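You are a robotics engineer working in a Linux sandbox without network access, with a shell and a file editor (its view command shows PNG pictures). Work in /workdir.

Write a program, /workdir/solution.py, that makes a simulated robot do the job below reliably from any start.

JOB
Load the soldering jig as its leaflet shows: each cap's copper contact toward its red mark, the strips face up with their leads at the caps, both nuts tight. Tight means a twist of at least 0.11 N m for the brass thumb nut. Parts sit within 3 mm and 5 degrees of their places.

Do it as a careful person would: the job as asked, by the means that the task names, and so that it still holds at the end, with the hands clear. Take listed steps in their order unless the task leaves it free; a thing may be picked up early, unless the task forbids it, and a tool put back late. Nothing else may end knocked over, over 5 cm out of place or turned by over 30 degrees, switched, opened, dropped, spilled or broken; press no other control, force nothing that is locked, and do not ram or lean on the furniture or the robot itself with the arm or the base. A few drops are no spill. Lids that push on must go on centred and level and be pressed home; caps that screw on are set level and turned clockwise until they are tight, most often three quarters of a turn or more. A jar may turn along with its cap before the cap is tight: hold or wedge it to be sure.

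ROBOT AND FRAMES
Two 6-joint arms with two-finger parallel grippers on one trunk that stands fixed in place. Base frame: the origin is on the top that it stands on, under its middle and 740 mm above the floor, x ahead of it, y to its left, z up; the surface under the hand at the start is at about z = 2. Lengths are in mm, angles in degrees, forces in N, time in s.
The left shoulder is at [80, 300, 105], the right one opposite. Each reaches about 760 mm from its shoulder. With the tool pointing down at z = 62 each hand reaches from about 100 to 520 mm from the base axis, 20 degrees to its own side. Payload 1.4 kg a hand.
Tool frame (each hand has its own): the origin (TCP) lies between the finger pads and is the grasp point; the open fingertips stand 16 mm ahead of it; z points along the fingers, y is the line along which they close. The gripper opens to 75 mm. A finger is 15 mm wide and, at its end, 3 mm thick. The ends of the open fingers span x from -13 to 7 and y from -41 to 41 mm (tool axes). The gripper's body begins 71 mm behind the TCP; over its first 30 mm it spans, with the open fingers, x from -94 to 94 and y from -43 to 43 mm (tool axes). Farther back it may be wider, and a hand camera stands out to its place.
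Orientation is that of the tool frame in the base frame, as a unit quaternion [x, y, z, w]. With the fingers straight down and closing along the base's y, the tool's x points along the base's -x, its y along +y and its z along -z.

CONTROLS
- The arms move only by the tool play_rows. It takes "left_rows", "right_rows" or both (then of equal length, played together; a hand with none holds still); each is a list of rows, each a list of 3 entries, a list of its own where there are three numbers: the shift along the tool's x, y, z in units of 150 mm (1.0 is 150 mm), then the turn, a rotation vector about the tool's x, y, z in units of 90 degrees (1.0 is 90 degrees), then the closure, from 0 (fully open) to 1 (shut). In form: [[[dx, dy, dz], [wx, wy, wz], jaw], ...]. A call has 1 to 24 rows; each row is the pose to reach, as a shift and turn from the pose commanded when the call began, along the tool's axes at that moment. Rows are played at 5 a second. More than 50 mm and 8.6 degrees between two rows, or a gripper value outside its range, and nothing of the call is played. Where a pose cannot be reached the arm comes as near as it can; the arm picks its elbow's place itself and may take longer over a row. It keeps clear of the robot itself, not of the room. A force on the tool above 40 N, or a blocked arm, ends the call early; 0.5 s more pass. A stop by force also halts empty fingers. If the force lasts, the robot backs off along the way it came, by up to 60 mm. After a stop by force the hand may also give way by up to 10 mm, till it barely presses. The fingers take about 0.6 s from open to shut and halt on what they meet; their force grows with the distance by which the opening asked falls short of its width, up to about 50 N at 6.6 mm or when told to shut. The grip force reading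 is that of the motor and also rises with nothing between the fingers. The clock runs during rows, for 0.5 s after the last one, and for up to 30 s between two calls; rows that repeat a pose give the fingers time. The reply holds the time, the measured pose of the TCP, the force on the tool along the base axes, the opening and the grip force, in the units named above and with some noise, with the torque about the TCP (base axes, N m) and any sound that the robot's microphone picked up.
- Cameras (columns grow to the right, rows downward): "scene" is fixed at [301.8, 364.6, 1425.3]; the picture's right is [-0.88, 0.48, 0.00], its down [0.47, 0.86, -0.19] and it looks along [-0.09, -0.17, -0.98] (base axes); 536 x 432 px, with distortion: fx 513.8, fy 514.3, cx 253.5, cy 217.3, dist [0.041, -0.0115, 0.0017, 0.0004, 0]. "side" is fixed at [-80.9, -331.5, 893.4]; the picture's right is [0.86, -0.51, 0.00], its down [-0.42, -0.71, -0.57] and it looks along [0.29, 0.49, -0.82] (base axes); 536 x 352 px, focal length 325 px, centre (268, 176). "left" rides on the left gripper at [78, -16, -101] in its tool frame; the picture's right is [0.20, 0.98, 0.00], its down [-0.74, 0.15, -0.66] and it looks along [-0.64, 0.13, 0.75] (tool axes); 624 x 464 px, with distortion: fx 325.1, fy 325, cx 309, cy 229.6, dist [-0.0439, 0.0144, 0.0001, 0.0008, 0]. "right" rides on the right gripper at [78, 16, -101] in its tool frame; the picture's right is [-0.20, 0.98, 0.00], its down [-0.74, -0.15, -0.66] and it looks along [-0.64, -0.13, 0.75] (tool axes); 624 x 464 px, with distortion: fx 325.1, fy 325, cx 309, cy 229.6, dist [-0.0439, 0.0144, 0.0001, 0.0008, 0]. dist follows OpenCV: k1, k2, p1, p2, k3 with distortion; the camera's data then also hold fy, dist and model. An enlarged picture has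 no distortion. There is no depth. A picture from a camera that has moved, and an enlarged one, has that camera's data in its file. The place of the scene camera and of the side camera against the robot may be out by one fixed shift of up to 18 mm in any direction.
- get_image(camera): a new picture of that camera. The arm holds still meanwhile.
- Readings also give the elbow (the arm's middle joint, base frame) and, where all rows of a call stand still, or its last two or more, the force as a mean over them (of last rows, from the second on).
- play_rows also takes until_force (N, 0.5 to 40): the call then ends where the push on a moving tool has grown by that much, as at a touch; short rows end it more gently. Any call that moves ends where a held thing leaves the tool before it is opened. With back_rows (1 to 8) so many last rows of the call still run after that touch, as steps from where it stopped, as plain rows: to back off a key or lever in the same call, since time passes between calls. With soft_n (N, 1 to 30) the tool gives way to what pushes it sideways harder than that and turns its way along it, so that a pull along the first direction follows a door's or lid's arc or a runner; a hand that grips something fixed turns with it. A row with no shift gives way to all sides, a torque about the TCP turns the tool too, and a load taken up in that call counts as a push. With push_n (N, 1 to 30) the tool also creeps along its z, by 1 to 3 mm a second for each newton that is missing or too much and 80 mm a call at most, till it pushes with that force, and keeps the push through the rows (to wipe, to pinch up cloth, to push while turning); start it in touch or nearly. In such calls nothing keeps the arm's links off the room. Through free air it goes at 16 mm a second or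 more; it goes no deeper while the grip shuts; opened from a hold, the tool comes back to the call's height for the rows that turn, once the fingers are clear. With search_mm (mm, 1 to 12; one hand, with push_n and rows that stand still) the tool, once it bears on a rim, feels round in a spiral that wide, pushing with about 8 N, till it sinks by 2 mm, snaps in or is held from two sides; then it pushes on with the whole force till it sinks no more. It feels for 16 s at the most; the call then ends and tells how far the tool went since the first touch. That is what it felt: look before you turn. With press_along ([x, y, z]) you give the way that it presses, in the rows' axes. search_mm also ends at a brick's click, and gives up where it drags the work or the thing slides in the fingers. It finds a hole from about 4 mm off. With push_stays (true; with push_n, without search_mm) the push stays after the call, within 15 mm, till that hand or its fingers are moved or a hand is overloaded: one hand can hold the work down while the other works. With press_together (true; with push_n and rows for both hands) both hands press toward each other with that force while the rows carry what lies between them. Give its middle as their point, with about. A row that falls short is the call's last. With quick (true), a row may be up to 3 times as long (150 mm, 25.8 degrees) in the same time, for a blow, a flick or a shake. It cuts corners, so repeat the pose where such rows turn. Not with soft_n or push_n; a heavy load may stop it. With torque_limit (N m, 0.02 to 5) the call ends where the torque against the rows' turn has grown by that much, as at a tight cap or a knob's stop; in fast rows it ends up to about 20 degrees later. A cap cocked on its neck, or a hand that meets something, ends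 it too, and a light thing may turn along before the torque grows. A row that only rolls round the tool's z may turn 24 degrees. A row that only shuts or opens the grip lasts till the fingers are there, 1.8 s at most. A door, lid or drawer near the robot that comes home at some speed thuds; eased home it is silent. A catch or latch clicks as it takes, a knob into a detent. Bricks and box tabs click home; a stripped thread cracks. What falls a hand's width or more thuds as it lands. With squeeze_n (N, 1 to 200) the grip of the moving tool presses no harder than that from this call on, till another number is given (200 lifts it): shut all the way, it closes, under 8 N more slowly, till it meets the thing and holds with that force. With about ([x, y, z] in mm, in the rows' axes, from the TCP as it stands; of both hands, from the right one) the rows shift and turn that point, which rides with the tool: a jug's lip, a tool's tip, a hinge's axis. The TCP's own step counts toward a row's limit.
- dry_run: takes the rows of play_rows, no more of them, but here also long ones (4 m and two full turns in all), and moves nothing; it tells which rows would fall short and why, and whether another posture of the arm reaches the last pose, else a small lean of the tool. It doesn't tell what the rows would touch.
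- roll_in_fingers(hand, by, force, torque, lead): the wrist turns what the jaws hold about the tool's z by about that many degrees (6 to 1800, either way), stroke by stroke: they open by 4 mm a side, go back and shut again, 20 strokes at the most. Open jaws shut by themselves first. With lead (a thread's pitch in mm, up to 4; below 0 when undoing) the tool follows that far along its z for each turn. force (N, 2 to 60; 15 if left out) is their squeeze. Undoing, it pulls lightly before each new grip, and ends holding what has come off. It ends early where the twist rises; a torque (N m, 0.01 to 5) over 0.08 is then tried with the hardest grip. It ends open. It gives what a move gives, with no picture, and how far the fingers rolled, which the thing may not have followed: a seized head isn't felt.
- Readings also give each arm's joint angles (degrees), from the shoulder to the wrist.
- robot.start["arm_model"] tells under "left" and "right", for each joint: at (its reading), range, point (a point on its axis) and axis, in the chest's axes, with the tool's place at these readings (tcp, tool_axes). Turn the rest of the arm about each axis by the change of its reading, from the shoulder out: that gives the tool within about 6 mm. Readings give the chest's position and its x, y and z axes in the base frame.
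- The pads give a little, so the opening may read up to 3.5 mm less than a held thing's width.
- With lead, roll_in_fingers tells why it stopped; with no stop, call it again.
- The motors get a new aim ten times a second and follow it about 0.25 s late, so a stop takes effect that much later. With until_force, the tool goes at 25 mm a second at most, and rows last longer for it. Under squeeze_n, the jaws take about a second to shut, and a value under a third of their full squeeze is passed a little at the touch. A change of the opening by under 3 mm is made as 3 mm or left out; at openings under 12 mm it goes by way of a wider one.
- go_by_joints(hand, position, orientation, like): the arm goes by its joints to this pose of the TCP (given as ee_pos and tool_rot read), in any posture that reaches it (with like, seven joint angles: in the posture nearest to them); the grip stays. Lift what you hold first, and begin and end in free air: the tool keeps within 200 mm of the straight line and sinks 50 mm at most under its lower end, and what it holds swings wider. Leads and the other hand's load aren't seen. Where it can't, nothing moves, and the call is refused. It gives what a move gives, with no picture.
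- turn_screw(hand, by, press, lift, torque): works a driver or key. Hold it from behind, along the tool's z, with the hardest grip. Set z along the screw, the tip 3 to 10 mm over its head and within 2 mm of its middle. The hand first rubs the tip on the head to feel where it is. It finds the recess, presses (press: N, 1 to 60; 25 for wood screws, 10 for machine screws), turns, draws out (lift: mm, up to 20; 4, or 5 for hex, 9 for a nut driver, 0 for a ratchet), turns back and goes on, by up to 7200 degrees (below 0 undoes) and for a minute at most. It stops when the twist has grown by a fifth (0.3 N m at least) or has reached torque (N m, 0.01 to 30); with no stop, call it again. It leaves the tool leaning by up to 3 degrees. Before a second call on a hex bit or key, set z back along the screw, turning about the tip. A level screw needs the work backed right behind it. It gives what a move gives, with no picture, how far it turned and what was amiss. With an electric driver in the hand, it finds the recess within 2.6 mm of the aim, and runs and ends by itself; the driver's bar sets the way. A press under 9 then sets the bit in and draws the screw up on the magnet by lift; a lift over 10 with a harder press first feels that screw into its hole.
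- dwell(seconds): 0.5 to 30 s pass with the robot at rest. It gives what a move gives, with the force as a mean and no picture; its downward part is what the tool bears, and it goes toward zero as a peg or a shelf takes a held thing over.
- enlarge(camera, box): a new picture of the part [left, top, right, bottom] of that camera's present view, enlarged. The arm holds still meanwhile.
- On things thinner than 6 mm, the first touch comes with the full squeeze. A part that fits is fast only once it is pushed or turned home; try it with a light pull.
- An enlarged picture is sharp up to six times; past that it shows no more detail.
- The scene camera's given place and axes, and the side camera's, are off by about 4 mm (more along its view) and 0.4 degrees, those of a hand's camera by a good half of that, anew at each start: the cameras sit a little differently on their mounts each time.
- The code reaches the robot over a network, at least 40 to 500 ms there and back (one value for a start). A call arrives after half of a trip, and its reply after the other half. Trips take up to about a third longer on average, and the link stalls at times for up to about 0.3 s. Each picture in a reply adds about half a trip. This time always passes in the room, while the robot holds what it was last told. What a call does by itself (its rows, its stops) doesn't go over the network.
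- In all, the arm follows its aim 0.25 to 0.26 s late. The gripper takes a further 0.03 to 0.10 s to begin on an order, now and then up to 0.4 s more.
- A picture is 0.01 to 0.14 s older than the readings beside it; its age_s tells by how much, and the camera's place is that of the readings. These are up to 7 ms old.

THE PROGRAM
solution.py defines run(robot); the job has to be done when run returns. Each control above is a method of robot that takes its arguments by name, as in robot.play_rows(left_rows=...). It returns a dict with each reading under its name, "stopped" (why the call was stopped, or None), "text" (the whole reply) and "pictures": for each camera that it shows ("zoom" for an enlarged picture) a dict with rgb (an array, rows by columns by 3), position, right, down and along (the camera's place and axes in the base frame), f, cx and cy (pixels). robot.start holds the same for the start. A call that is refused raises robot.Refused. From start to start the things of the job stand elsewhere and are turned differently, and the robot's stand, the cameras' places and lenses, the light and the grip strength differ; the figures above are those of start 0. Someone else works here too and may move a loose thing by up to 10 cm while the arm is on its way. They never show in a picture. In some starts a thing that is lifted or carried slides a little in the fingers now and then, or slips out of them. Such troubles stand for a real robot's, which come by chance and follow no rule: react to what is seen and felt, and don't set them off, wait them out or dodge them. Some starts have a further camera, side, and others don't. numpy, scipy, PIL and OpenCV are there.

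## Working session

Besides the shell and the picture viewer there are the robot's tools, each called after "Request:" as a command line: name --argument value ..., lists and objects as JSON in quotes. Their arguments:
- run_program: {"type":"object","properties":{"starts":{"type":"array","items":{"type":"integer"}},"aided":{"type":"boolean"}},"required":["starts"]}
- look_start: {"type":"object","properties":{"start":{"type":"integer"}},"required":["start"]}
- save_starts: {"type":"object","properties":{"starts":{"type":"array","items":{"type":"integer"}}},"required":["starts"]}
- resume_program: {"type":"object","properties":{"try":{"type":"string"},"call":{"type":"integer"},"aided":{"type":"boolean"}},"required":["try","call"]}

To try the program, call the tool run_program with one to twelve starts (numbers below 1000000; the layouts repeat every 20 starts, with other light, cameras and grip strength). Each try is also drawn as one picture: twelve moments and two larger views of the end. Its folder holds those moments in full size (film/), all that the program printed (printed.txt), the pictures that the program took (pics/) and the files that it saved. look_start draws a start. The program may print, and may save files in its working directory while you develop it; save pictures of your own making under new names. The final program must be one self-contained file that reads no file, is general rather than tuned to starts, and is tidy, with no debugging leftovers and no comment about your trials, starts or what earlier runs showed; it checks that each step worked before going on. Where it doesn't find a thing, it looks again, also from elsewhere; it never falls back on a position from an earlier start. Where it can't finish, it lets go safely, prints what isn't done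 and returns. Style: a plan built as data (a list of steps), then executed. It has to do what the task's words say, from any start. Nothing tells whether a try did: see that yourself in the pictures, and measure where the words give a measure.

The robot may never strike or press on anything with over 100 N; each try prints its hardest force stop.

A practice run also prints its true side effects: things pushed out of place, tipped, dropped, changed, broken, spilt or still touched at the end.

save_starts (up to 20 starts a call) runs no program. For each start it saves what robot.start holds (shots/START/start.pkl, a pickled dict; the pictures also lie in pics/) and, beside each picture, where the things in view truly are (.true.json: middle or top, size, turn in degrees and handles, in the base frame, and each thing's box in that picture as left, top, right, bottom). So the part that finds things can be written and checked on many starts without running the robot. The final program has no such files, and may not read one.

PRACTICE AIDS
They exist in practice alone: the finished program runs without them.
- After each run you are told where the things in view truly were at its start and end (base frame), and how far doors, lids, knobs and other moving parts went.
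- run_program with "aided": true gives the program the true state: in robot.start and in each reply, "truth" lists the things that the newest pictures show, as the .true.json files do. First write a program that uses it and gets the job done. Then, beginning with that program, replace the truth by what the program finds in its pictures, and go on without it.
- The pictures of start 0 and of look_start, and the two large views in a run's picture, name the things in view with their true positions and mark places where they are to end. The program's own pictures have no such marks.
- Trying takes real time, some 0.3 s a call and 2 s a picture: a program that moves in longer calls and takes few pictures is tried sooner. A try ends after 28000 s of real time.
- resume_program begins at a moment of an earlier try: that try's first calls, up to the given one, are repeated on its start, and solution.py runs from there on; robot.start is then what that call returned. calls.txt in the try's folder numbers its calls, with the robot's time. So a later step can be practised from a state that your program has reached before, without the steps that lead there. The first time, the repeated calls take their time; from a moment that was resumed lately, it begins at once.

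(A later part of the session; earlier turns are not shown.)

View /workdir/runs/050_start95/film.png

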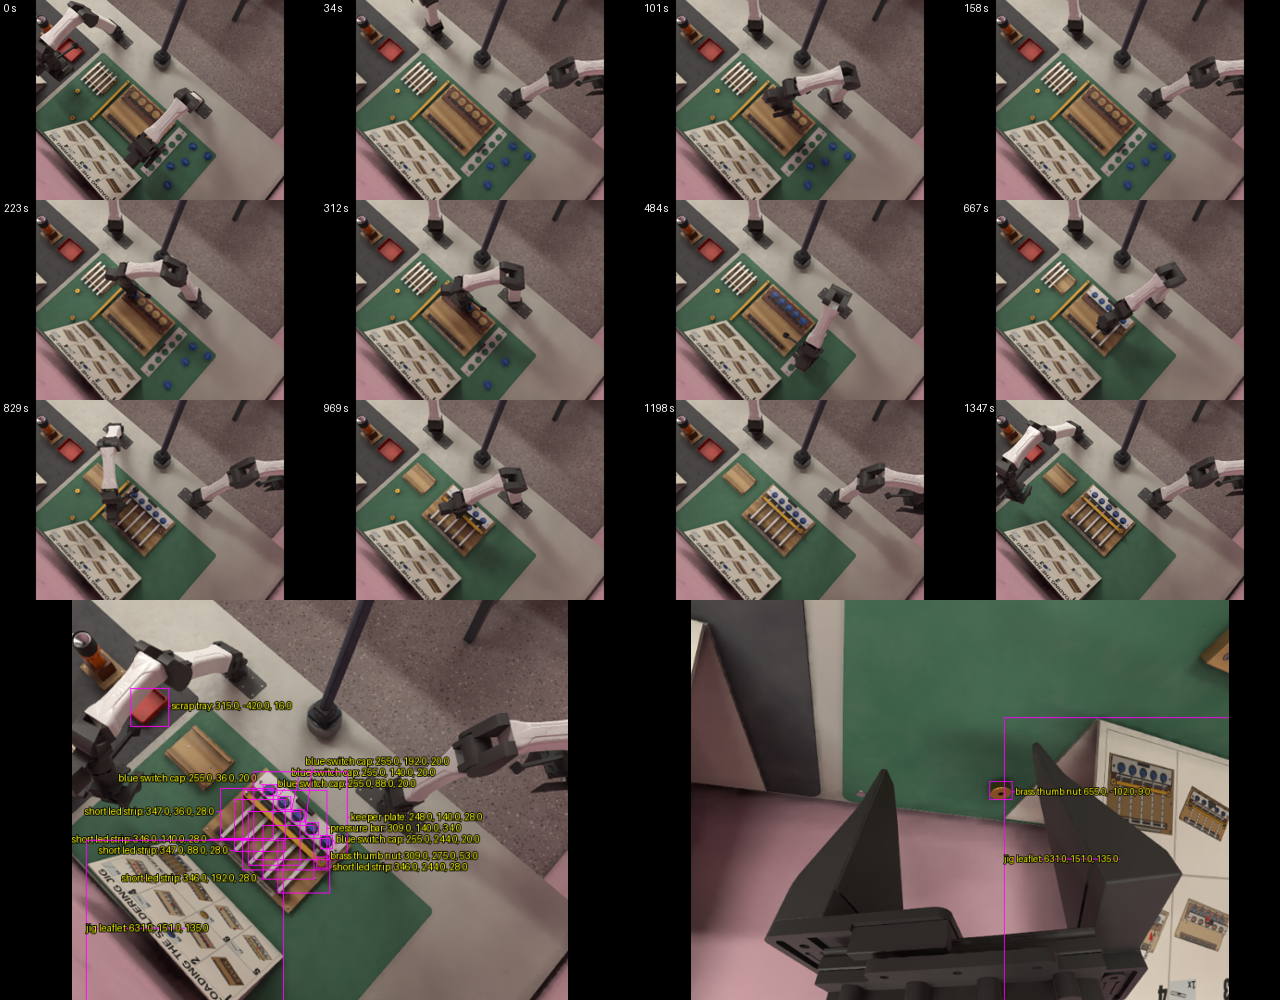

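```bash
cd /workdir && wc -l src/*.py && cat src/6_plan.py
```

```text
    89 src/1_geom.py
   131 src/2_shapes.py
   352 src/3_vision.py
   324 src/4_arm.py
   503 src/5_parts.py
   281 src/6_plan.py
   416 src/7_skills.py
   172 src/8_run.py
  2268 total
# ---------------------------------------------------------------------------- planning

DETOUR_COST = 6             # of putting a part down for a new grip
DRAWN_BACK = flat(z=-60)    # a hand before it takes a part over, or after it has given one
SCREW_OPENING = 44


def beyond(a, b):
    """The signed distance from a corner, given how far a point lies beyond either of its sides."""
    return np.hypot(a.clip(0), b.clip(0)) + np.maximum(a, b).clip(max=0)


class Room:
    """Solids to keep clear of."""

    def __init__(self, bodies):
        solids = [(s, T @ flat(*s.centre, np.mean(s.z))) for solids, T in bodies for s in solids]
        self.frames = np.array([T for _, T in solids])
        self.halves = np.array([(*s.half, np.ptp(s.z) / 2) for s, _ in solids])
        self.radii = np.array([s.radius for s, _ in solids])
        extents = self.halves + np.outer(self.radii, (1, 1, 0))
        self.tops = self.frames[:, 2, 3] + (abs(self.frames[:, 2, :3]) * extents).sum(1)

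    def gap(self, cloud):
        """The least distance from balls (x, y, z, radius) to any solid or to the table."""
        near = self.tops > cloud[:, 2].min() - 30
        rows = inv(self.frames[near])[:, :3].transpose(1, 2, 0)
        along, across, level = abs(cloud[:, :3] @ rows[:, :3] + rows[:, 3:]) - self.halves[near].T[:, None]
        distance = beyond(beyond(along, across) - self.radii[near], level)
        return (np.minimum(distance.min(1), cloud[:, 2] - MAT_TOP) - cloud[:, 3]).min()


def skin(sections, spacing, radius):
    """Balls over the sides of a body that is given by the corners of its cross-sections."""
    balls = []
    for near, far in zip(sections, sections[1:]):
        step = spacing(near[0, 2])
        for corners in np.linspace(near, far, int(abs(far[0, 2] - near[0, 2]) / step) + 2):
            for i, j in ((0, 1), (1, 3), (3, 2), (2, 0)):
                count = int(norm(corners[i] - corners[j]) / step) + 1
                balls += [(*p, radius(p[2])) for p in np.linspace(corners[i], corners[j], count, False)]
    return balls


@functools.cache
def hand_cloud(opening):
    """The hand as balls; the farther from the fingertips, the more room they ask for."""
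    camera = [(78, y, -117, 32) for y in (-16, 16)] + [(40, 0, -140, 25)]
    return np.array(camera + [
        ball for sections in (*gripper_corners(opening), section_corners(WRIST))
        for ball in skin(sections, lambda z: 6 + min(-z, 80) / 4, lambda z: np.interp(-z, (15, 85), (0, 7)))])


@functools.cache
def part_cloud(kind):
    corners = kind.corners(10 if kind.family is STRIPS else 0).reshape(4, 2, 3).transpose(1, 0, 2)
    return np.array(skin(corners, lambda z: 14, lambda z: 0))


def placed(T, cloud):
    return np.c_[apply(T, cloud[:, :3]), cloud[:, 3]]


def arm_cloud(arm, joints, opening, load=None):
    """The hand, the forearm and a load (kind, pose in the hand) as balls in the world."""
    hand, frames = arm.calibration.hand(joints), link_frames(arm.side, joints)
    elbow, wrist, roll = (frames[i][:3, 3] for i in (2, 3, 4))
    links = np.vstack([np.linspace(elbow, wrist, 6)[2:], [roll]])
    clouds = [placed(hand, hand_cloud(opening)), np.c_[links, np.full(len(links), 55)]]
    if load:
        clouds.append(placed(hand @ load[1], part_cloud(load[0])))
    return np.vstack(clouds)


def strain(arm, hand, opening, room, above=24):
    """A cost that grows as the hand nears the arm's limits or other things, there and above."""
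    joints = [arm.calibration.joints(raised(hand, height)) for height in (0, above)]
    margin = min(map(joint_margin, joints))
    if margin < 2:
        return np.inf
    gap = min(room.gap(arm_cloud(arm, q, opening)) for q in joints)
    return np.inf if gap < .2 else max(0, 12 - margin) / 4 + max(0, 3 - gap)


def tipped(kind, goal, lead, angle, back=0, above=0):
    """A part at its seat with the edge toward `lead` lowest, just clear of the floor."""
    rise = footprint(kind.solids)[1] / 2 * math.sin(math.radians(angle)) + .3
    turned = pose(goal[:3, 3] - back * lead + (rise + above) * UP, angle * np.cross(UP, lead))
    return turned @ flat(yaw=yaw_of(goal))


def best_tip(arm, kind, goal, grip, room):
    """The cost, lead and angle of the easiest way to tip a part toward one of the fingers."""
    across = unit((goal @ grip.hand)[:3, 1] * (1, 1, 0))
    return min(((strain(arm, tipped(kind, goal, lead, kind.tip * share, 1.8) @ grip.hand, grip.width, room, 8)
                 + 6 * (1 - share), lead, kind.tip * share)
                for lead in (across, -across) for share in (.3, .6, 1)), key=lambda way: way[0])


@dataclass
class Move:
    """One carry of a part."""
    cost: float
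    part: Part = None
    arm: Arm = None
    grip: Grip = None
    origin: np.ndarray = None
    goal: np.ndarray = None
    seat: int = None            # none if the part is only put down for a new grip
    hold: np.ndarray = None     # the part's pose in the hand, while it is held

    def hand_at(self, T):
        return T @ inv(self.hold)

    def check_grip(self):
        if not self.grip.holds(self.arm):
            raise Trouble(f"the fingers do not hold the {self.part.kind.name}")


def best_handover(bench, arms, giver, kind, grip):
    """The cost and the pose in the air at which an upturned part changes hands, and the second carry."""
    receiver, room, ways = next(arm for arm in arms if arm is not giver), bench.room(), []
    meetings = [pose((x, 0, 250), (-90 * SIDES[giver.side], 0, 0)) @ flat(yaw=spin)
                for x in (260, 330) for spin in range(0, 360, 30)]
    spots = [bench.jig @ T for T in kind.spots if bench.is_free(kind.becomes, bench.jig @ T)]
    for catch in kind.catches:
        taking = pose(kind.height * UP, (0, 180, 0)) @ catch.hand
        costs = [sum(strain(giver, T @ grip.hand @ back, grip.opening, room, 0)
                     + strain(receiver, T @ taking @ back, catch.opening, room, 0)
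                     for back in (np.eye(4), DRAWN_BACK)) for T in meetings]
        meeting = meetings[np.argmin(costs)]
        for spot in (raised(T, max(0, 2 - catch.hand[2, 3])) for T in spots):
            cost = catch.cost + min(costs) + strain(receiver, spot @ catch.hand, catch.opening, room)
            onward = Move(cost, None, receiver, catch, meeting @ taking @ inv(catch.hand), spot)
            ways.append((cost, meeting, onward))
    return min(ways, key=lambda way: way[0], default=(np.inf, None, None))


def best_move(bench, arms, kind, failures, in_the_way=()):
    """The cheapest carry of a part to its seat, or the first of two by way of a resting spot.

    A part that is in the way goes onto the mat, one that leans is first laid level, and one that
    lies the wrong way up is turned over. A part that lies on the seat goes before others; a way
    that has failed costs more.
    """
    seat = None if kind.becomes else min(bench.free_seats(kind), default=0)
    goal = bench.jig @ kind.seats[seat or 0]
    first = in_the_way or [part for part in bench.loose(kind) if kind.overlap(part.pose, goal)]
    seat_room, spot_room = bench.room(*first), bench.room()
    spots = [bench.jig @ T for T in kind.spots if not in_the_way or T[2, 3] == MAT_TOP]
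    ways = [(arm, grip) for arm in arms for grip in kind.grips]

    def blame(arm, hand):
        changes = (inv(T @ f.grip.hand) @ hand for f in failures if f.arm is arm
                   for T in ([f.origin, f.goal] if f.seat is None else [f.origin]))
        return sum(2 + 4 * math.exp(-norm(turn_of(T)) / 25) for T in changes if norm(T[:3, 3]) < 20)

    def easiest(arm, grip, places, room, above=24, roll=np.eye(4)):
        turned = (T @ flat(yaw=turn) @ roll for T in places for turn in kind.alike)
        return min(((strain(arm, T @ grip.hand, grip.opening, room, above) + blame(arm, T @ grip.hand), T)
                    for T in turned), key=lambda pair: pair[0], default=(np.inf, goal))

    @functools.cache
    def free(i, without=None):
        return bench.is_free(kind, spots[i], without)

    @functools.cache
    def seating(arm, grip):
        if not grip.seats:
            return np.inf, goal
        if kind.catches:
            return best_handover(bench, arms, arm, kind, grip)[:2]
        if kind.becomes:
            return easiest(arm, grip, [T for i, T in enumerate(spots) if free(i)], spot_room, roll=kind.roll)
        cost, place = easiest(arm, grip, [goal], seat_room, max(24, kind.entry + 5))
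        if kind.tip and cost < np.inf:
            cost += best_tip(arm, kind, goal, grip, seat_room)[0]
        return cost, place

    @functools.cache
    def onward(i):
        return min((grip.cost + seating(arm, grip)[0] + easiest(arm, grip, [spots[i]], spot_room)[0]
                    for arm, grip in ways if seating(arm, grip)[0] < np.inf), default=np.inf)

    takes, best = [], Move(np.inf)
    for part in first or bench.loose(kind):
        room, direct = bench.room(part), not in_the_way and (kind.becomes or kind.lies_level(part.pose))
        for arm, grip in ways:
            if grip.cost < best.cost:
                cost, origin = easiest(arm, grip, [part.pose], room)
                cost += grip.cost
                if kind.family is STRIPS and strain(arm, origin @ grip.hand, grip.width, room, 0) == np.inf:
                    continue        # the fingers would close on what lies under the strip
                takes.append(Move(cost, part, arm, grip, origin))
                if direct and cost < best.cost and cost + seating(arm, grip)[0] < best.cost:
                    extra, place = seating(arm, grip)
                    best = Move(cost + extra, part, arm, grip, origin, place, seat)
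    for take in sorted(takes, key=lambda move: move.cost):
        for i, spot in enumerate(spots):
            if (take.cost + DETOUR_COST < best.cost and norm((spot - take.origin)[:2, 3]) > 10
                    and free(i, take.part)):
                cost, place = easiest(take.arm, take.grip, [spot], spot_room)
                cost += take.cost + DETOUR_COST
                if cost < best.cost and cost + onward(i) < best.cost:
                    best = replace(take, cost=cost + onward(i), goal=place)
    return best if best.part else None


def best_turn(bench, arms, cap, seen):
    """The arm and grip that most easily turn a cap from how it is seen to how it belongs."""
    def cost(arm, grip):
        return grip.cost + sum(strain(arm, T @ grip.hand, grip.opening, room) for T in (seen, cap.pose))

    room = bench.room(cap)
    arm, grip = min(itertools.product(arms, CAP_TURNING_GRIPS), key=lambda way: cost(*way))
    if cost(arm, grip) == np.inf:
        raise Trouble("neither hand can turn the cap back")
    return arm, grip


def screw_pose(nut, yaw):
    return hand_pose(nut.pose[:3, 3] + 4.5 * UP, yaw)


def best_stroke(bench, arms, nut):
    """The arm that turns a nut most easily, and the clockwise run of yaws that it goes through."""
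    room, yaws = bench.room(nut), -7. * np.arange(74)
    costs = [[strain(arm, screw_pose(nut, yaw), SCREW_OPENING, room) for yaw in yaws] for arm in arms]
    for count in (22, 14, 7):
        runs = np.lib.stride_tricks.sliding_window_view(costs, count, axis=1).sum(2)
        if runs.min() < np.inf:
            arm, first = np.unravel_index(runs.argmin(), runs.shape)
            return arms[arm], yaws[first:first + count]
    raise Trouble("neither hand can turn the nut")


def hand_at_rest(side, azimuth, radius, height, yaw=0):
    return hand_pose(apply(flat(*shoulder(side)[:2], 0, azimuth), (radius, 0, height)), azimuth + yaw)


def crossings(side, start, goal, heights):
    """Poses to pass between two places: directly, drawn in, or by way of one near the shoulder."""
    def ends(height):
        return [raised(T, max(0, height - T[2, 3])) for T in (start, goal)]

    def drawn_in(T, radius):
        outward = T[:2, 3] - shoulder(side)[:2]
        return flat(*unit(outward) * min(0, radius - norm(outward))) @ T

    yield from map(ends, heights)
    for radius, (first, last) in itertools.product((330, 240), map(ends, heights)):
        yield [first, drawn_in(first, radius), drawn_in(last, radius), last]
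    for height, azimuth, radius, yaw in itertools.product(
            heights[-2:], range(-60, 61, 20), (200, 300), range(-90, 91, 45)):
        first, last = ends(height)
        yield [first, hand_at_rest(side, azimuth, radius, height, yaw), last]


def route_to(arm, goal, room, opening, load=None, heights=(45, 65, 85, 110, 140)):
    """Joint readings that lead up, across and down to a pose, as low and direct as is clear."""
    def within_limits(T):
        return np.clip(arm.calibration.joints(arm.within_reach(T)), JOINT_LOW + 1, JOINT_HIGH - 1)

    def gaps(route, load):
        return (room.gap(arm_cloud(arm, joints, opening, load)) for a, b in zip(route, route[1:])
                for joints in np.linspace(a, b, int(abs(b - a).max() / 4) + 2))

    best = least = min(1, room.gap(arm_cloud(arm, arm.joints, opening)) - 1)
    choice, end = None, within_limits(goal)
    for poses in crossings(arm.side, arm.hand, goal, heights):
        route = [within_limits(T) for T in poses]
        if all(gap > best for gap in gaps(route, load)) and min(gaps([route[-1], end], None)) > least:
            best, choice = min(gaps(route, load)), [*route, end]
        if best > 14:
            break
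    note("    route", float(best), len(choice or ()), level=2)  #DBG
    if choice is None:
        raise NoWay(f"the {arm.side} arm has no clear way")
    return choice
```

```bash
cd /workdir && cat src/5_parts.py && cat dev/st.py
```

```text
# ------------------------------------------------------------------------------- parts

@dataclass(eq=False)
class Grip:
    hand: np.ndarray        # in the part's frame
    width: float
    opening: float
    cost: float
    seats: bool = True      # whether the part can be seated when held like this
    grounded: bool = False  # whether the fingertips must touch what the part lies on

    def holds(self, arm):
        return abs(arm.width + 1 - self.width) < 3


def grips(tip, yaws, width, opening, pitches=(0, -15, 15, -30, 30), leans=(0,), cost=0, steepest=30):
    """Grips at one spot of a part; those that lean or pitch too steeply only move it aside."""
    found = []
    for lean, pitch, yaw in itertools.product(leans, pitches, yaws):
        rise = np.abs(np.sin(np.radians((pitch, lean)))) @ (4, .4 * opening)
        awkward = abs(pitch) / 10 + max(pitch - 10, 0) / 8 + abs(lean) / 3
        found.append(Grip(hand_pose(tip + rise * UP, yaw, pitch, lean), width, opening, cost + awkward,
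                          not lean and abs(pitch) <= steepest))
    return found


@dataclass(eq=False)
class Kind:
    name: str
    solids: list
    colour: str             # what it mostly shows from above, and how clearly at the least
    clear: float
    turns: range            # the yaws that differ in outline
    alike: tuple            # the yaws that make no difference at all
    seats: list             # in the jig's frame, in the order of loading
    entry: float            # how far above its seat it begins to engage
    grips: list
    squeeze: float
    spots: list             # where it may be put down for a new grip
    play: tuple             # how far from their places its corners may be seen, along x and y
    tip: float = 0          # how far it is tipped to enter a recess; 0 if it goes onto pins
    match: float = .55      # the share of its edges that must be found, and the least number
    edges: int = 25
    roll: np.ndarray = None     # if it lies the wrong way up: how it is put down, and what it then is
    becomes: "Kind" = None
    catches: list = ()          # or the grips with which the other hand takes it over

    @property
    def family(self):
        return self.becomes.family if self.becomes else self

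    @property
    def height(self):
        return max(s.z[1] for s in self.solids if s.sharp)

    @property
    def reach(self):
        return footprint(self.solids).max() / 2

    def corners(self, margin=0):
        x, y = footprint(self.solids) / 2 + margin
        return grid(span(x), span(y), (0, self.height))

    def lies_level(self, T):
        return np.ptp(apply(T, self.corners()[::2])[:, 2]) < 2.5

    def underside(self):
        """Points all over what the part shows from below, drawn in so that its sides may touch things."""
        half, middle = footprint(self.solids) / 2, (*self.solids[0].centre, 0)
        points = grid(*(np.linspace(*span(size - .5), int(size)) for size in half), [0])
        heights = levels([(self.solids, np.eye(4))], points + middle, -1)
        points = points * (*1 - 2.5 / half, 0) + middle
        points[:, 2] = heights - heights.min()
        return points[heights < self.height]

    def overlap(self, A, B):
        """Whether two such parts would lie on one another."""
        width = footprint(self.solids).min()
        end = np.r_[footprint(self.solids) - width, 0] / 2
        a, b = (apply(T, np.linspace(-end, end, 30))[:, :2] for T in (A, B))
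        return norm(a[:, None] - b, axis=2).min() < width + 3


CAP_PLAY = 3.5      # degrees that a cap may seem turned in its pocket
CAP_TURNING_GRIPS = grips((0, 0, 9), (0, 180), 26, 36)
BOARD_SPOTS = [(112, y, BOARD_TOP) for y in (-130, -78, -26, 26, 78, 130)]
MAT_SPOTS = [(x, y, MAT_TOP) for x in (20, 100, 180) for y in (-195, 195)]
ANY_YAW = tuple(range(0, 360, 18))
STEEP = (0, -15, 15, -30, 30, 45)
ANY_TILT = dict(pitches=STEEP, leans=(0, -9, 9))

CAPS = Kind(
    "cap", CAP, "blue", clear=.1, turns=range(1), alike=(0,),
    seats=[flat(0, y, BOARD_TOP) for y in LANES[::-1]], entry=2.4, play=(1.6, 1.6), tip=8, squeeze=30,
    grips=(grips((0, 0, 6.2), (90, -90), 12.6, 24, steepest=15, **ANY_TILT)
           + grips((0, 0, 6.2), (0, 180), 26, 37, cost=.5, steepest=15, **ANY_TILT)),
    spots=[flat(*spot, yaw) for spot in BOARD_SPOTS[2:] for yaw in range(0, 360, 45)])
PLATES = Kind(
    "keeper plate", PLATE, "steel", clear=.2, turns=range(0, 360, 4), alike=(0,),
    seats=[flat(z=17.5)], entry=PIN_TOP - 17.5, play=(2.3, 2.3), squeeze=45, match=.62,
    grips=(grips((-29.2, 0, 6), (0, 180), 59.2, 73, steepest=15)
           + grips((-29.2, 0, 6), (90, -90), 10, 24, cost=2, steepest=-1, **ANY_TILT)),
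    spots=[flat(119, 0, BOARD_TOP), *(flat(x, 215, MAT_TOP, yaw) for x in (105, 45) for yaw in (90, -90))])
STRIPS = Kind(
    "strip", STRIP, "white", clear=.25, turns=range(0, 180, 3), alike=(0,), match=.65,
    seats=[flat(105, y, RAIL_TOP) for y in LANES], entry=2, play=(1.7, 1.3), tip=14, squeeze=22,
    grips=([grip for x, cost in ((-18, 0), (8, 1), (-32, 1))
            for grip in grips((x, 0, -3.5), (0, 180), 10.4, 21, (0, -15, 15, 30), cost=cost)]
           + [Grip(hand_pose((x, 0, 1), yaw), 10.4, opening, 26 - opening, seats=False, grounded=True)
              for x in (-18, 8, -40, 30) for yaw in (0, 180) for opening in (19, 15)]),
    spots=[flat(105, y, 27) for y in (-78, -26)])
BARS = Kind(
    "pressure bar", BAR, "yellow", clear=.15, turns=range(0, 180, 2), alike=(0, 180),
    seats=[flat(STUD_X, 0, 26.6)], entry=STUD_TOP - 26.6, play=(2.5, 2.5), squeeze=45, match=.45,
    grips=([grip for z, opening, cost in ((4, 24, 0), (6, 19, 1.5), (8, 17.5, 3))
            for grip in grips((0, 0, z), (90,), 14, opening, cost=cost)]
           + [grip for y in (-70, 70, -100, 100)
              for grip in grips((0, y, 3), (90,), 14, 24, leans=(0, -9, 9), cost=abs(y) / 18, steepest=-1)]),
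    spots=[flat(105, -195, MAT_TOP, 90), flat(-80, -60, MAT_TOP), flat(112, 0, 27.3)])
NUTS = Kind(
    "nut", NUT, "brass", clear=.2, turns=range(1), alike=ANY_YAW,
    seats=[flat(STUD_X, y, THREAD_TOP) for y in (STUD_Y, -STUD_Y)], entry=STUD_TOP - THREAD_TOP,
    play=(2, 2), squeeze=25, match=.33, edges=14,
    grips=(grips((0, 0, 3), (0,), 25.4, 38, steepest=0, **ANY_TILT)
           + grips((0, 0, 6), (0,), 25.4, 36, (-15, 30, 45), cost=1.5, steepest=0)
           + grips((0, 0, 6), (0,), 25.4, 31, cost=5, steepest=-1)),
    spots=[flat(*spot) for spot in BOARD_SPOTS + MAT_SPOTS])
KINDS = (CAPS, PLATES, STRIPS, BARS, NUTS)


def rolling_grips(tip):
    return grips(tip, (180,), 25.4, 38, (-36,), steepest=45) + grips(tip, (0,), 25.4, 38, (42,), steepest=45)


def rolled(before, after):
    """Most of a quarter turn about a point that lies at these heights; the part falls the rest."""
    return pose(after * UP, (0, 80, 0)) @ flat(z=-before)


# A nut that has fallen may lie on its rim or upside down. One or two rolls set it right.
OPEN_SPOTS = MAT_SPOTS + [(170, -300, MAT_TOP), *itertools.product((20, 100, 180), (290, 360), [MAT_TOP])]
NUTS_ON_RIM = replace(
    NUTS, name="nut on its rim", solids=NUT_ON_RIM, match=.45, turns=range(0, 180, 10),
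    alike=(0,), squeeze=45, roll=rolled(12.7, 9.5), becomes=NUTS,
    grips=(rolling_grips((3, 0, 5.5))
           + grips((0, 0, 5), (0, 180), 25.4, 38, steepest=-1, **ANY_TILT)
           + grips((0, 0, 5), (90, -90), 12, 30, cost=2, steepest=-1, **ANY_TILT)),
    spots=[flat(*spot, yaw) for spot in OPEN_SPOTS for yaw in range(0, 360, 30)])
UPTURNED_NUTS = replace(
    NUTS, name="upturned nut", solids=UPTURNED_NUT, squeeze=45, roll=rolled(4.5, 13.3), becomes=NUTS_ON_RIM,
    grips=(rolling_grips((3, 0, 2)) + grips((0, 0, 2), (0,), 25.4, 38, steepest=-1, **ANY_TILT)
           + grips((0, 0, 2), (0,), 25.4, 31, cost=5, steepest=-1)),
    spots=[flat(*spot) for spot in OPEN_SPOTS])

# An upturned cap, plate or strip is passed to the other hand, which takes it from the opposite side.
UPTURNED_CAPS = replace(
    CAPS, name="upturned cap", solids=UPTURNED_CAP, alike=ANY_YAW, becomes=CAPS,
    grips=grips((0, 0, 5), (0,), 41.8, 56), catches=grips((0, 0, -4), (90, -90), 41.8, 68, (0,)),
    spots=[flat(*spot, yaw) for spot in BOARD_SPOTS for yaw in range(0, 360, 45)])
UPTURNED_PLATES = replace(
    PLATES, name="upturned keeper plate", solids=UPTURNED_PLATE, becomes=PLATES,
    grips=[grip for y in span(26) for grip in grips((0, y, 16), (0, 180), 19, 48, STEEP, steepest=45)],
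    catches=grips((-29.2, 0, 9), (90, -90), 10, 40))
UPTURNED_STRIPS = replace(
    STRIPS, name="upturned strip", solids=UPTURNED_STRIP, colour="backing", becomes=STRIPS,
    turns=range(90, 270, 3),        # having rolled over, it still has its leads toward the caps
    grips=[replace(grip, seats=True) for grip in STRIPS.grips if grip.hand[0, 3] < 0],
    catches=grips((-18, 0, -6), (0, 180), 10.4, 30, (0,)))
OTHER_LOOK = {NUTS: NUTS_ON_RIM, STRIPS: UPTURNED_STRIPS}
UPTURNED = {kind.family: kind for kind in (UPTURNED_CAPS, UPTURNED_PLATES, UPTURNED_NUTS)}


@dataclass(eq=False)
class Part:
    kind: Kind
    pose: np.ndarray
    seat: int = None        # which seat it is in, if any


# What tells a part's ends apart (copper contact, solder pads, collar): the points where it
# shows, the solids that may hide it, and a vote from the colours seen there.
MARKS = {
    CAPS: (grid((-13.5, -10.5), (-4.5, -1.5, 1.5, 4.5), [4.25]), CAP[2:3],
           lambda red, green, blue: np.mean(red > blue - .1) - .4),
    STRIPS: (grid(np.arange(-73, -62, .7), np.arange(-3.5, 3.6, .7), [2]), [],
             lambda red, green, blue: min(np.ptp(np.percentile(green, (5, 80))), .4) - .2),
    NUTS_ON_RIM: (grid((6, 7, 8), (-2, 0, 2), [18.3]), NUT_ON_RIM,
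                  lambda red, green, blue: np.mean(red > green + .05) - .4)}


def faces_backward(pictures, kind, T):
    """Whether a part's mark shows at the other end than T says."""
    (points, hiding, vote), votes = MARKS[kind], 0
    for picture, sign in itertools.product(pictures, (1, -1)):
        world = apply(T, points * (sign, sign, 1))
        seen = picture.shows(world) & (first_hits([(hiding, T)], picture.eye, world - picture.eye)[1] > 1)
        if seen.mean() > .45:
            votes += sign * vote(*picture.colours(world[seen]).T)
    note("      votes", kind.name, votes, level=2 if kind is NUTS_ON_RIM else 3)  #DBG
    return votes < -.1


def upside_down(picture, kind, T):
    """Whether a part shows its underside: a nut's collar, or the plain back of a cap or plate."""
    def contrast(points, cut):
        points = points + kind.solids[kind.family is NUTS].z[1] * UP
        return np.ptp(np.percentile(picture.colours(apply(T, points)).mean(1), (cut, 100 - cut)))

    if kind.family is NUTS:
        note("      collar", contrast(rings(4.6, 5.3, 6, 6.7), 5), contrast(rings(8.5, 9.5), 5), level=2)  #DBG
        return contrast(rings(4.6, 5.3, 6, 6.7), 5) > 2 * contrast(rings(8.5, 9.5), 5) + .1
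    if kind.family is CAPS:
        note("      plain", contrast(rings(8, 11, 14, 17), 10), level=2)  #DBG
        return contrast(rings(8, 11, 14, 17), 10) < .4
    if kind.family is PLATES: note("      plain", contrast(grid([kind.solids[1].centre[0]], range(-60, 61, 3), [0]), 15), level=2)  #DBG
    handle_line = grid([kind.solids[1].centre[0]], range(-60, 61, 3), [0])
    return kind.family is PLATES and contrast(handle_line, 15) < .5


def shows_brass(picture, kind, T, others):
    """Whether a nut at T has its colour wherever it is neither hidden nor before the yellow bar."""
    solids, T = (WHEEL, T @ WHEEL_ON_RIM) if kind is NUTS_ON_RIM else (kind.solids, T)
    points = apply(T, np.mean(solids[0].z) * UP) + rings(*range(5, 14)) @ picture.pose[:3, :3].T
    names = np.array([s.colour for body, _ in others for s in body] + ["ground"])
    behind, far = first_hits(others, picture.eye, points - picture.eye)
    near = first_hits([(solids, T)], picture.eye, points - picture.eye)[1]
    _, green, blue = picture.colours(points)[(near < far) & (names[behind] != "yellow")].T
    note("      brass", len(green), np.mean(green > blue + .5) if len(green) else 0, level=2)  #DBG
    return len(green) > 30 and np.mean(green > blue + .5) > .7


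def shift_of_holes(picture, T):
    """How far along a bar at T its holes show as gaps in the yellow; the arm may hide either one."""
    shifts, found = grid(np.arange(-4, 4.1, .4), np.arange(-20, 20.1, .25), [0]), []
    yellow = picture.rgb[..., 0].astype(np.float32) - picture.rgb[..., 2]
    for hole in BAR[1:]:
        points = apply(T, shifts[:, None] + (*hole.centre, hole.z[0]) + rings(2.9, 4.3))
        inner, outer = np.split(picture.sample(yellow, picture.project(points)), 2, axis=1)
        scores = (outer - inner).mean(1) - outer.std(1)
        if scores.max() > 12:
            found.append(shifts[scores.argmax(), 1])
    note("    holes", found)  #DBG
    return np.mean(found or [0])


def measure(pictures, part, spread, others, search=0, turns=(0,), pivot=None):
    """Fit a part, turning it end for end where its marks say so."""
    kind = part.kind
    if kind is NUTS_ON_RIM:
        fit = locate(pictures, WHEEL, part.pose @ WHEEL_ON_RIM, spread, others, search, turns, part.pose)
        return replace(fit, pose=fit.pose @ inv(WHEEL_ON_RIM))
    solids = HELD_NUT if kind is NUTS and pivot is not None else kind.solids
    fit = locate(pictures, solids, part.pose, spread, others, search, turns, pivot)
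    if kind in (CAPS, STRIPS) and pivot is None and faces_backward(pictures, kind, fit.pose):
        fit = locate(pictures, kind.solids, fit.pose @ flat(yaw=180), spread, others)
    return fit


BERTH = 3       # kept from seated parts, unless that leaves no way to go on
LEVEL_SPREAD = (10, 10, 1.5, .5, .5, 10)    # of a loose part about the pose expected
LEANING_SPREAD = (10, 10, 3, 5, 5, 10)
TILTS = ((0, 0, 0), (14, 0, 0), (-14, 0, 0), (0, 14, 0), (0, -14, 0))


class Bench:
    """What is known of the work place. The jig, as first seen, fixes the world frame."""
    AREA = ((-190, 480), (-520, 520))       # where parts may lie, in the jig's frame

    def __init__(self, robot):
        self.robot, self.parts = robot, []
        self.jig = self.rack = self.leaflet = self.overview = self.earlier_tiles = None
        self.camera_error, self.berth = np.eye(4), BERTH

    def bodies(self, *without):
        rack = [] if self.rack is None else [(RACK, self.rack)]
        return [(JIG, self.jig), *rack, *((p.kind.solids, p.pose) for p in self.parts if p not in without)]

    def room(self, *without):
        """All that the arms must keep clear of, with a wider berth for parts in their seats."""
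        seated = [p for p in self.parts if p.seat is not None and p not in without]
        return Room([*self.bodies(*without, *seated), (LEAFLET, self.leaflet), (NEIGHBOURS, self.jig),
                     (ROBOT, np.eye(4)),
                     *(([s.padded(self.berth) for s in p.kind.solids], p.pose) for p in seated)])

    def landmarks(self):
        """The jig's model with the strips that lie in its slots, and the other bodies."""
        strips = self.seated(STRIPS)
        solids = [s.shifted(STRIPS.seats[p.seat][:3, 3]) for p in strips for s in STRIP]
        return JIG + solids, self.bodies(*strips)[1:]

    def loose(self, kind):
        return [p for p in self.parts if kind in (p.kind, p.kind.family) and p.seat is None]

    def seated(self, kind):
        return [p for p in self.parts if p.kind is kind and p.seat is not None]

    def on_jig(self, kinds):
        """The parts of these kinds that lie above the jig's board, in the order of loading."""
        return [p for kind in kinds for p in self.parts if p.kind is kind and p.pose[2, 3] > BOARD_TOP + 1]

    def free_seats(self, kind):
        return sorted(set(range(len(kind.seats))) - {p.seat for p in self.seated(kind)})

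    def heights(self, points, without=None):
        return np.maximum(MAT_TOP, levels(self.bodies(without), points))

    def is_free(self, kind, T, without=None):
        """Whether nothing stands higher than a resting spot where the part would cover it."""
        x, y = footprint(kind.solids) / 2 + 4
        points = grid(*(np.linspace(-half, half, int(half / 2) + 2) for half in (x, y)), [0])
        if kind.solids[0].radius:
            points = points[norm(points, axis=1) <= x]
        return self.heights(apply(T, points), without).max() < T[2, 3] + .5

    def settled(self, kind, T):
        """The pose into which a part tips when it is laid level on what is under its place in T."""
        middle, half = kind.underside.mean(0), (footprint(kind.solids) / 2 + 20).astype(int)
        frame = flat(*apply(T, middle)[:2], 0, yaw_of(T))
        ground = self.heights(apply(frame, grid(*(range(-n, n) for n in half), [0]))).reshape(2 * half)
        tilt, steps = np.zeros(3), grid(range(-3, 4), range(-3, 4), [0]) * (*50 / half[::-1], 0)
        for scale in (*[1] * 11, .3, .1):
            tilts = tilt + scale * steps
            points = (kind.underside - middle) @ Rotation.from_rotvec(-tilts, degrees=True).as_matrix()
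            x, y = (points[..., :2] + half + .5).astype(int).transpose(2, 0, 1)
            heights = (ground[x, y] - points[..., 2]).max(1)
            tilt, height = tilts[heights.argmin()], heights.min()
        return frame @ pose(height * UP, tilt) @ pose(-middle)

    def scene(self, points=None):
        """A picture from the scene camera, enlarged around the points if there are any."""
        if points is None:
            picture = self.overview = Picture(self.robot.get_image(camera="scene")["pictures"]["scene"])
        else:
            box = self.overview.box_around(points)
            picture = Picture(self.robot.enlarge(camera="scene", box=box)["pictures"]["zoom"])
        picture.pose = self.camera_error @ picture.pose
        return picture

    def find_jig(self):
        spread = (20, 20, 20, .4, .4, 4)
        view = TopView([self.scene()], np.eye(4), ((50, 750), (-500, 700)), BOARD_TOP, 4)
        for _, guess in view.find(JIG, ("wood", "rail"), range(-45, 46, 3), 2):
            fit = locate([self.overview], JIG, guess, spread, search=10)
            close = self.scene(apply(fit.pose, [(x, y, 0) for x in (-50, 210) for y in span(170)]))
            fit = locate([close], JIG, fit.pose, spread)
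            if fit.good():
                self.jig = flat(*fit.pose[:2, 3], 0, yaw_of(fit.pose))
                self.camera_error = self.jig @ inv(fit.pose)
                self.overview.pose = self.camera_error @ self.overview.pose
                note("jig", fit.pose[:3, 3], turn_of(fit.pose), fit.share)  #DBG
                return
        raise Trouble("the jig was not found")

    def find_leaflet(self):
        """The stand whose white front has the clearest lower and side borders."""
        def face(up, y):
            return up * LEAFLET_RIDGE / LEAFLET_HEIGHT, y, MAT_TOP + up

        half, picture = LEAFLET_WIDTH / 2, self.overview
        borders = [(face(up, s * (half - 5)), face(up, s * (half + 6)))
                   for up in range(20, 220, 14) for s in (1, -1)]
        borders += [(face(6, y), (-6, y, MAT_TOP)) for y in range(-195, 200, 26)]
        places = grid(range(200, 400, 3), range(-200, 200, 4), [0])
        paper, best = colour_evidence(picture.log - picture.cast, "paper"), -np.inf
        for yaw in range(-10, 11, 2):
            points = apply(self.jig, places[:, None] + apply(flat(yaw=yaw), np.reshape(borders, (-1, 3))))
            seen = picture.sample(paper, picture.project(points))
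            score = (seen[:, ::2] - seen[:, 1::2]).mean(1)
            if score.max() > best:
                best, self.leaflet = score.max(), self.jig @ flat(*places[score.argmax()], yaw)
        note("leaflet", (inv(self.jig) @ self.leaflet)[:2, 3], yaw_of(self.leaflet), float(best))  #DBG

    def survey(self, kinds):
        """Find the loose parts of these kinds afresh, large ones first since small ones may lie on them.

        What is then still missing is looked for where the bench has changed.
        """
        (x0, x1), (y0, y1) = self.AREA
        xs, ys = np.linspace(x0, x1, 3), np.linspace(y0, y1, 5)
        tiles = [self.scene(apply(self.jig, [(x, y, 10) for x in xs[i:i + 2] for y in ys[j:j + 2]]))
                 for i in range(2) for j in range(4)]
        nuts = self.loose(NUTS)     # hard to make out, so each is first looked for as it last lay
        self.parts = [p for p in self.parts if p.seat is not None or p.kind.family not in kinds]
        for nut in nuts:
            self.parts += self.confirmed(nut.kind, levelled(nut.pose), self.scene)
        for bar, tile in itertools.product(self.seated(BARS), tiles):       # its yellow passes for brass
            tile.cover(placed(bar.pose, part_cloud(BARS)))
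        for kind in filter(self.missing, sorted(kinds, key=lambda kind: -kind.reach)):
            self.spot(kind, tiles, self.scene)
        for tile, before in zip(tiles, self.earlier_tiles or tiles):
            tile.cover_unchanged(before)
        for kind in filter(self.missing, kinds):
            self.spot(kind, tiles, self.scene)
        if not self.earlier_tiles or not any(map(self.missing, kinds)):
            self.earlier_tiles = tiles

    def sight_seated(self, part):
        """A picture from above of a part that was put into its seat, and its fit there."""
        kind, others, spread = part.kind, self.bodies(part), (3, 3, .3, .3, .3, 4)
        picture = self.scene(apply(part.pose, kind.corners(60)))
        jig = locate([picture], JIG, self.jig, (.5, .5, .01, .01, .01, .1), self.bodies()[1:])
        picture.pose = self.jig @ inv(jig.pose) @ picture.pose
        fit = measure([picture], part, spread, others)
        if not fit.good(.6):
            turns = range(-40, 41, 8) if kind is CAPS else (-4, 0, 4)
            fit = max(fit, measure([picture], part, spread, others, 5, turns), key=Fit.score)
        note("  inspected", kind.name, part.seat, (inv(part.pose) @ fit.pose)[:3, 3], yaw_of(inv(part.pose) @ fit.pose), fit.share)  #DBG
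        return picture, fit

    def recognised(self, picture, kind, fit, share, without=None):
        """Whether a fit is good enough; a nut's knurled outline is poor, so its colour counts too."""
        return fit.good(share, kind.edges) and (
            kind.family is not NUTS or shows_brass(picture, kind, fit.pose, self.bodies(without)))

    def in_seat(self, part):
        kind, (picture, fit) = part.kind, self.sight_seated(part)
        off, points = inv(part.pose) @ fit.pose, kind.corners() * (not kind.solids[0].radius)
        return (self.recognised(picture, kind, fit, min(.45, kind.match), part)
                and (abs(apply(off, points) - points)[:, :2] < kind.play).all()
                and (kind is not CAPS or abs(yaw_of(off)) < CAP_PLAY))

    def inspect(self, kinds):
        """Forget the parts of these kinds that were seated but are not seen in their seats."""
        self.parts = [p for p in self.parts if p.seat is None or p.kind not in kinds or self.in_seat(p)]

    def known(self, kind, T):
        """Whether a part is known to lie at T; a strip's outline also fits when slid along itself."""
        def same(off):
            if kind.family is STRIPS:
                return (abs(off[:2, 3]) < (130, 6)).all() and abs(off[1, 0]) < .1
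            return norm(off[:2, 3]) < 12

        return any(p.kind.family is kind.family and same(inv(p.pose) @ T) for p in self.parts)

    def missing(self, kind):
        return len(kind.seats) - sum(p.kind.family is kind.family for p in self.parts)

    def lowered(self, kind, T):
        """The pose T, moved up or down until the part just touches what is under it."""
        T = levelled(T) if kind.lies_level(T) else T
        points = apply(T, kind.underside)
        return raised(T, (self.heights(points) - points[:, 2]).max())

    def resting(self, picture, kind, T, search):
        """Fit a loose part near T, trying the ways in which it could rest there."""
        def tried(start, search=5):
            level = kind.lies_level(start)
            fit = measure([picture], Part(kind, start), LEVEL_SPREAD if level else LEANING_SPREAD,
                          self.bodies(), search, turns)
            note("        tried", kind.name, (inv(self.jig) @ start)[:3, 3], tilt_of(start), "->", (inv(self.jig) @ fit.pose)[:3, 3], tilt_of(fit.pose), fit.share, fit.matched, level=3)  #DBG
            return replace(fit, pose=levelled(fit.pose)) if level else fit

        def merit(fit):
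            return fit.share + .08 * kind.lies_level(fit.pose)

        turns = range(0, 360, 15) if kind is CAPS else (-12, 0, 12) if kind is NUTS_ON_RIM else (0,)
        if kind is STRIPS and self.rack is None:
            return tried(flat(*T[:2, 3], RACK_TOP, yaw_of(T)), search)
        first = tried(self.settled(kind, T), search)
        best = tried(self.settled(kind, first.pose))
        if abs(best.pose - first.pose)[2, 3] < 1.5:
            best = max(best, first, key=merit)
        for _ in range(3 if kind.family in (CAPS, PLATES) else 0):
            if merit(best) < .95:
                starts = [levelled(best.pose), *(best.pose @ pose(turn=turn) for turn in TILTS)]
                best = max((tried(self.lowered(kind, start)) for start in starts), key=merit)
                best = tried(self.lowered(kind, best.pose))
        return best if tilt_of(best.pose) < 45 else Fit(T)

    def confirmed(self, kind, T, closer):
        """The further loose part that a closer look shows near T, as a list of one or none."""
        search = 25 if kind is BARS else 14
        picture = closer(apply(self.settled(kind, T), kind.corners(search + 6)))
        for way_up in [kind, UPTURNED[kind]] if kind in UPTURNED else [kind]:
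            fit = self.resting(picture, way_up, T @ flat(yaw=180 * (way_up is not kind)), search)
            note("  spotted", way_up.name, fit.share, fit.matched, (inv(self.jig) @ fit.pose)[:3, 3], yaw_of(fit.pose), tilt_of(fit.pose), dev_truth(kind.family, fit.pose))  #DBG
            if self.recognised(picture, way_up, fit, way_up.match) and (
                    kind.becomes or upside_down(picture, way_up, fit.pose) == (way_up is not kind)):
                backward = kind is NUTS_ON_RIM and faces_backward([picture], kind, fit.pose)
                part = Part(way_up, fit.pose @ flat(yaw=180 * backward))
                return [] if self.known(kind, part.pose) else [part]
        return []

    def spot(self, kind, pictures, closer):
        """Add the parts of a kind that show in the pictures and are not yet known."""
        level, eye = RACK_TOP if kind.family is STRIPS else MAT_TOP, pictures[0].eye
        top = next(s.z[1] for s in kind.solids if s.colour == kind.colour)
        view = TopView(pictures, self.jig, self.AREA, level + top, 3 if kind.reach > 100 else 2)
        for score, T in view.find(kind.solids, (kind.colour,), kind.turns, len(kind.seats) + 7):
            drawn = first_hits([(LEAFLET_CORE, self.leaflet)], eye, (T[:3, 3] - eye)[None])[1] < 1
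            if self.known(kind, T) or drawn or score < kind.clear or not self.missing(kind):
                continue
            seats = [Part(kind.family, self.jig @ kind.seats[i], i) for i in self.free_seats(kind.family)]
            part = next((p for p in seats if norm((p.pose - T)[:2, 3]) < 25 and self.in_seat(p)), None)
            self.parts += [part] if part else self.confirmed(kind, T, closer)
        if kind in OTHER_LOOK and self.missing(kind):
            self.spot(OTHER_LOOK[kind], pictures, closer)
        if self.rack is None and self.loose(STRIPS):
            middle = np.median([p.pose[:2, 3] for p in self.loose(STRIPS)], 0)
            self.rack = flat(*middle, 0, np.median([yaw_of(p.pose) for p in self.loose(STRIPS)]))


exec(open('dev/load.py').read())
def state(run,n=None):
    d=f'/workdir/runs/{run}'
    class R: pass
    r=R(); r.start=pickle.load(open(d+'/log.pkl','rb'))[0][2]
    f=sorted(glob.glob(d+'/state_*.pkl'))[-1] if n is None else d+'/state_%03d.pkl'%n
    return load_state(open(f,'rb').read(),r)
def logof(run): return pickle.load(open(f'/workdir/runs/{run}'+'/log.pkl','rb'))
class F:
    """A saved fit."""
    def __init__(s,f):
        ps,s.args,s.pose,s.share=pickle.load(open(f,'rb')); s.f=f; s.name=f[:-4].split('/')[-1].split('_',3)[-1]; ex=s.args.pop('extra',[]); s.solids=globals()[s.name]+[Solid(**d) for d in ex] if ex else globals()[s.name]; s.pics=[]; s.n=int(f.split('/')[-1].split('_')[1])
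        s.args['others']=[(globals()[n],T) for n,T in s.args['others']]
        for d in ps:
            p=Picture.__new__(Picture); p.__dict__.update(d); p.rgb=cv2.imdecode(d['rgb'],1); p.hidden=cv2.imdecode(d['hidden'],0)
            p.log=np.log(cv2.GaussianBlur(p.rgb.astype(np.float32),(0,0),.6)+12); s.pics.append(p)
    def refit(s,solids=None,pics=None,**k): return locate(pics or s.pics,solids or s.solids,**dict(s.args,**k))
    def show(s,T=None,solids=None,sc=1.5): return [overlay(p,lambda p,T:visible_edges(p,solids or s.solids,T,s.args['others']),Fit(s.pose if T is None else T),sc) for p in s.pics]
def fits(run,kind='',lo=0,hi=1e9): return [F(f) for f in sorted(glob.glob(f'/workdir/runs/{run}/fit_*{kind}.pkl'),key=lambda f:int(f.split('/')[-1].split('_')[2])) if lo<=int(f.split('/')[-1].split('_')[1])<=hi]
def unpack(d):
    p=Picture.__new__(Picture); p.__dict__.update(d); p.rgb=cv2.imdecode(d['rgb'],1); p.hidden=cv2.imdecode(d['hidden'],0)
    p.log=np.log(cv2.GaussianBlur(p.rgb.astype(np.float32),(0,0),.6)+12); return p
def saved_pic(f):
    d=json.load(open(f[:-3]+'json')); d['rgb']=cv2.imread(f)[...,::-1].copy(); return Picture(d)
```

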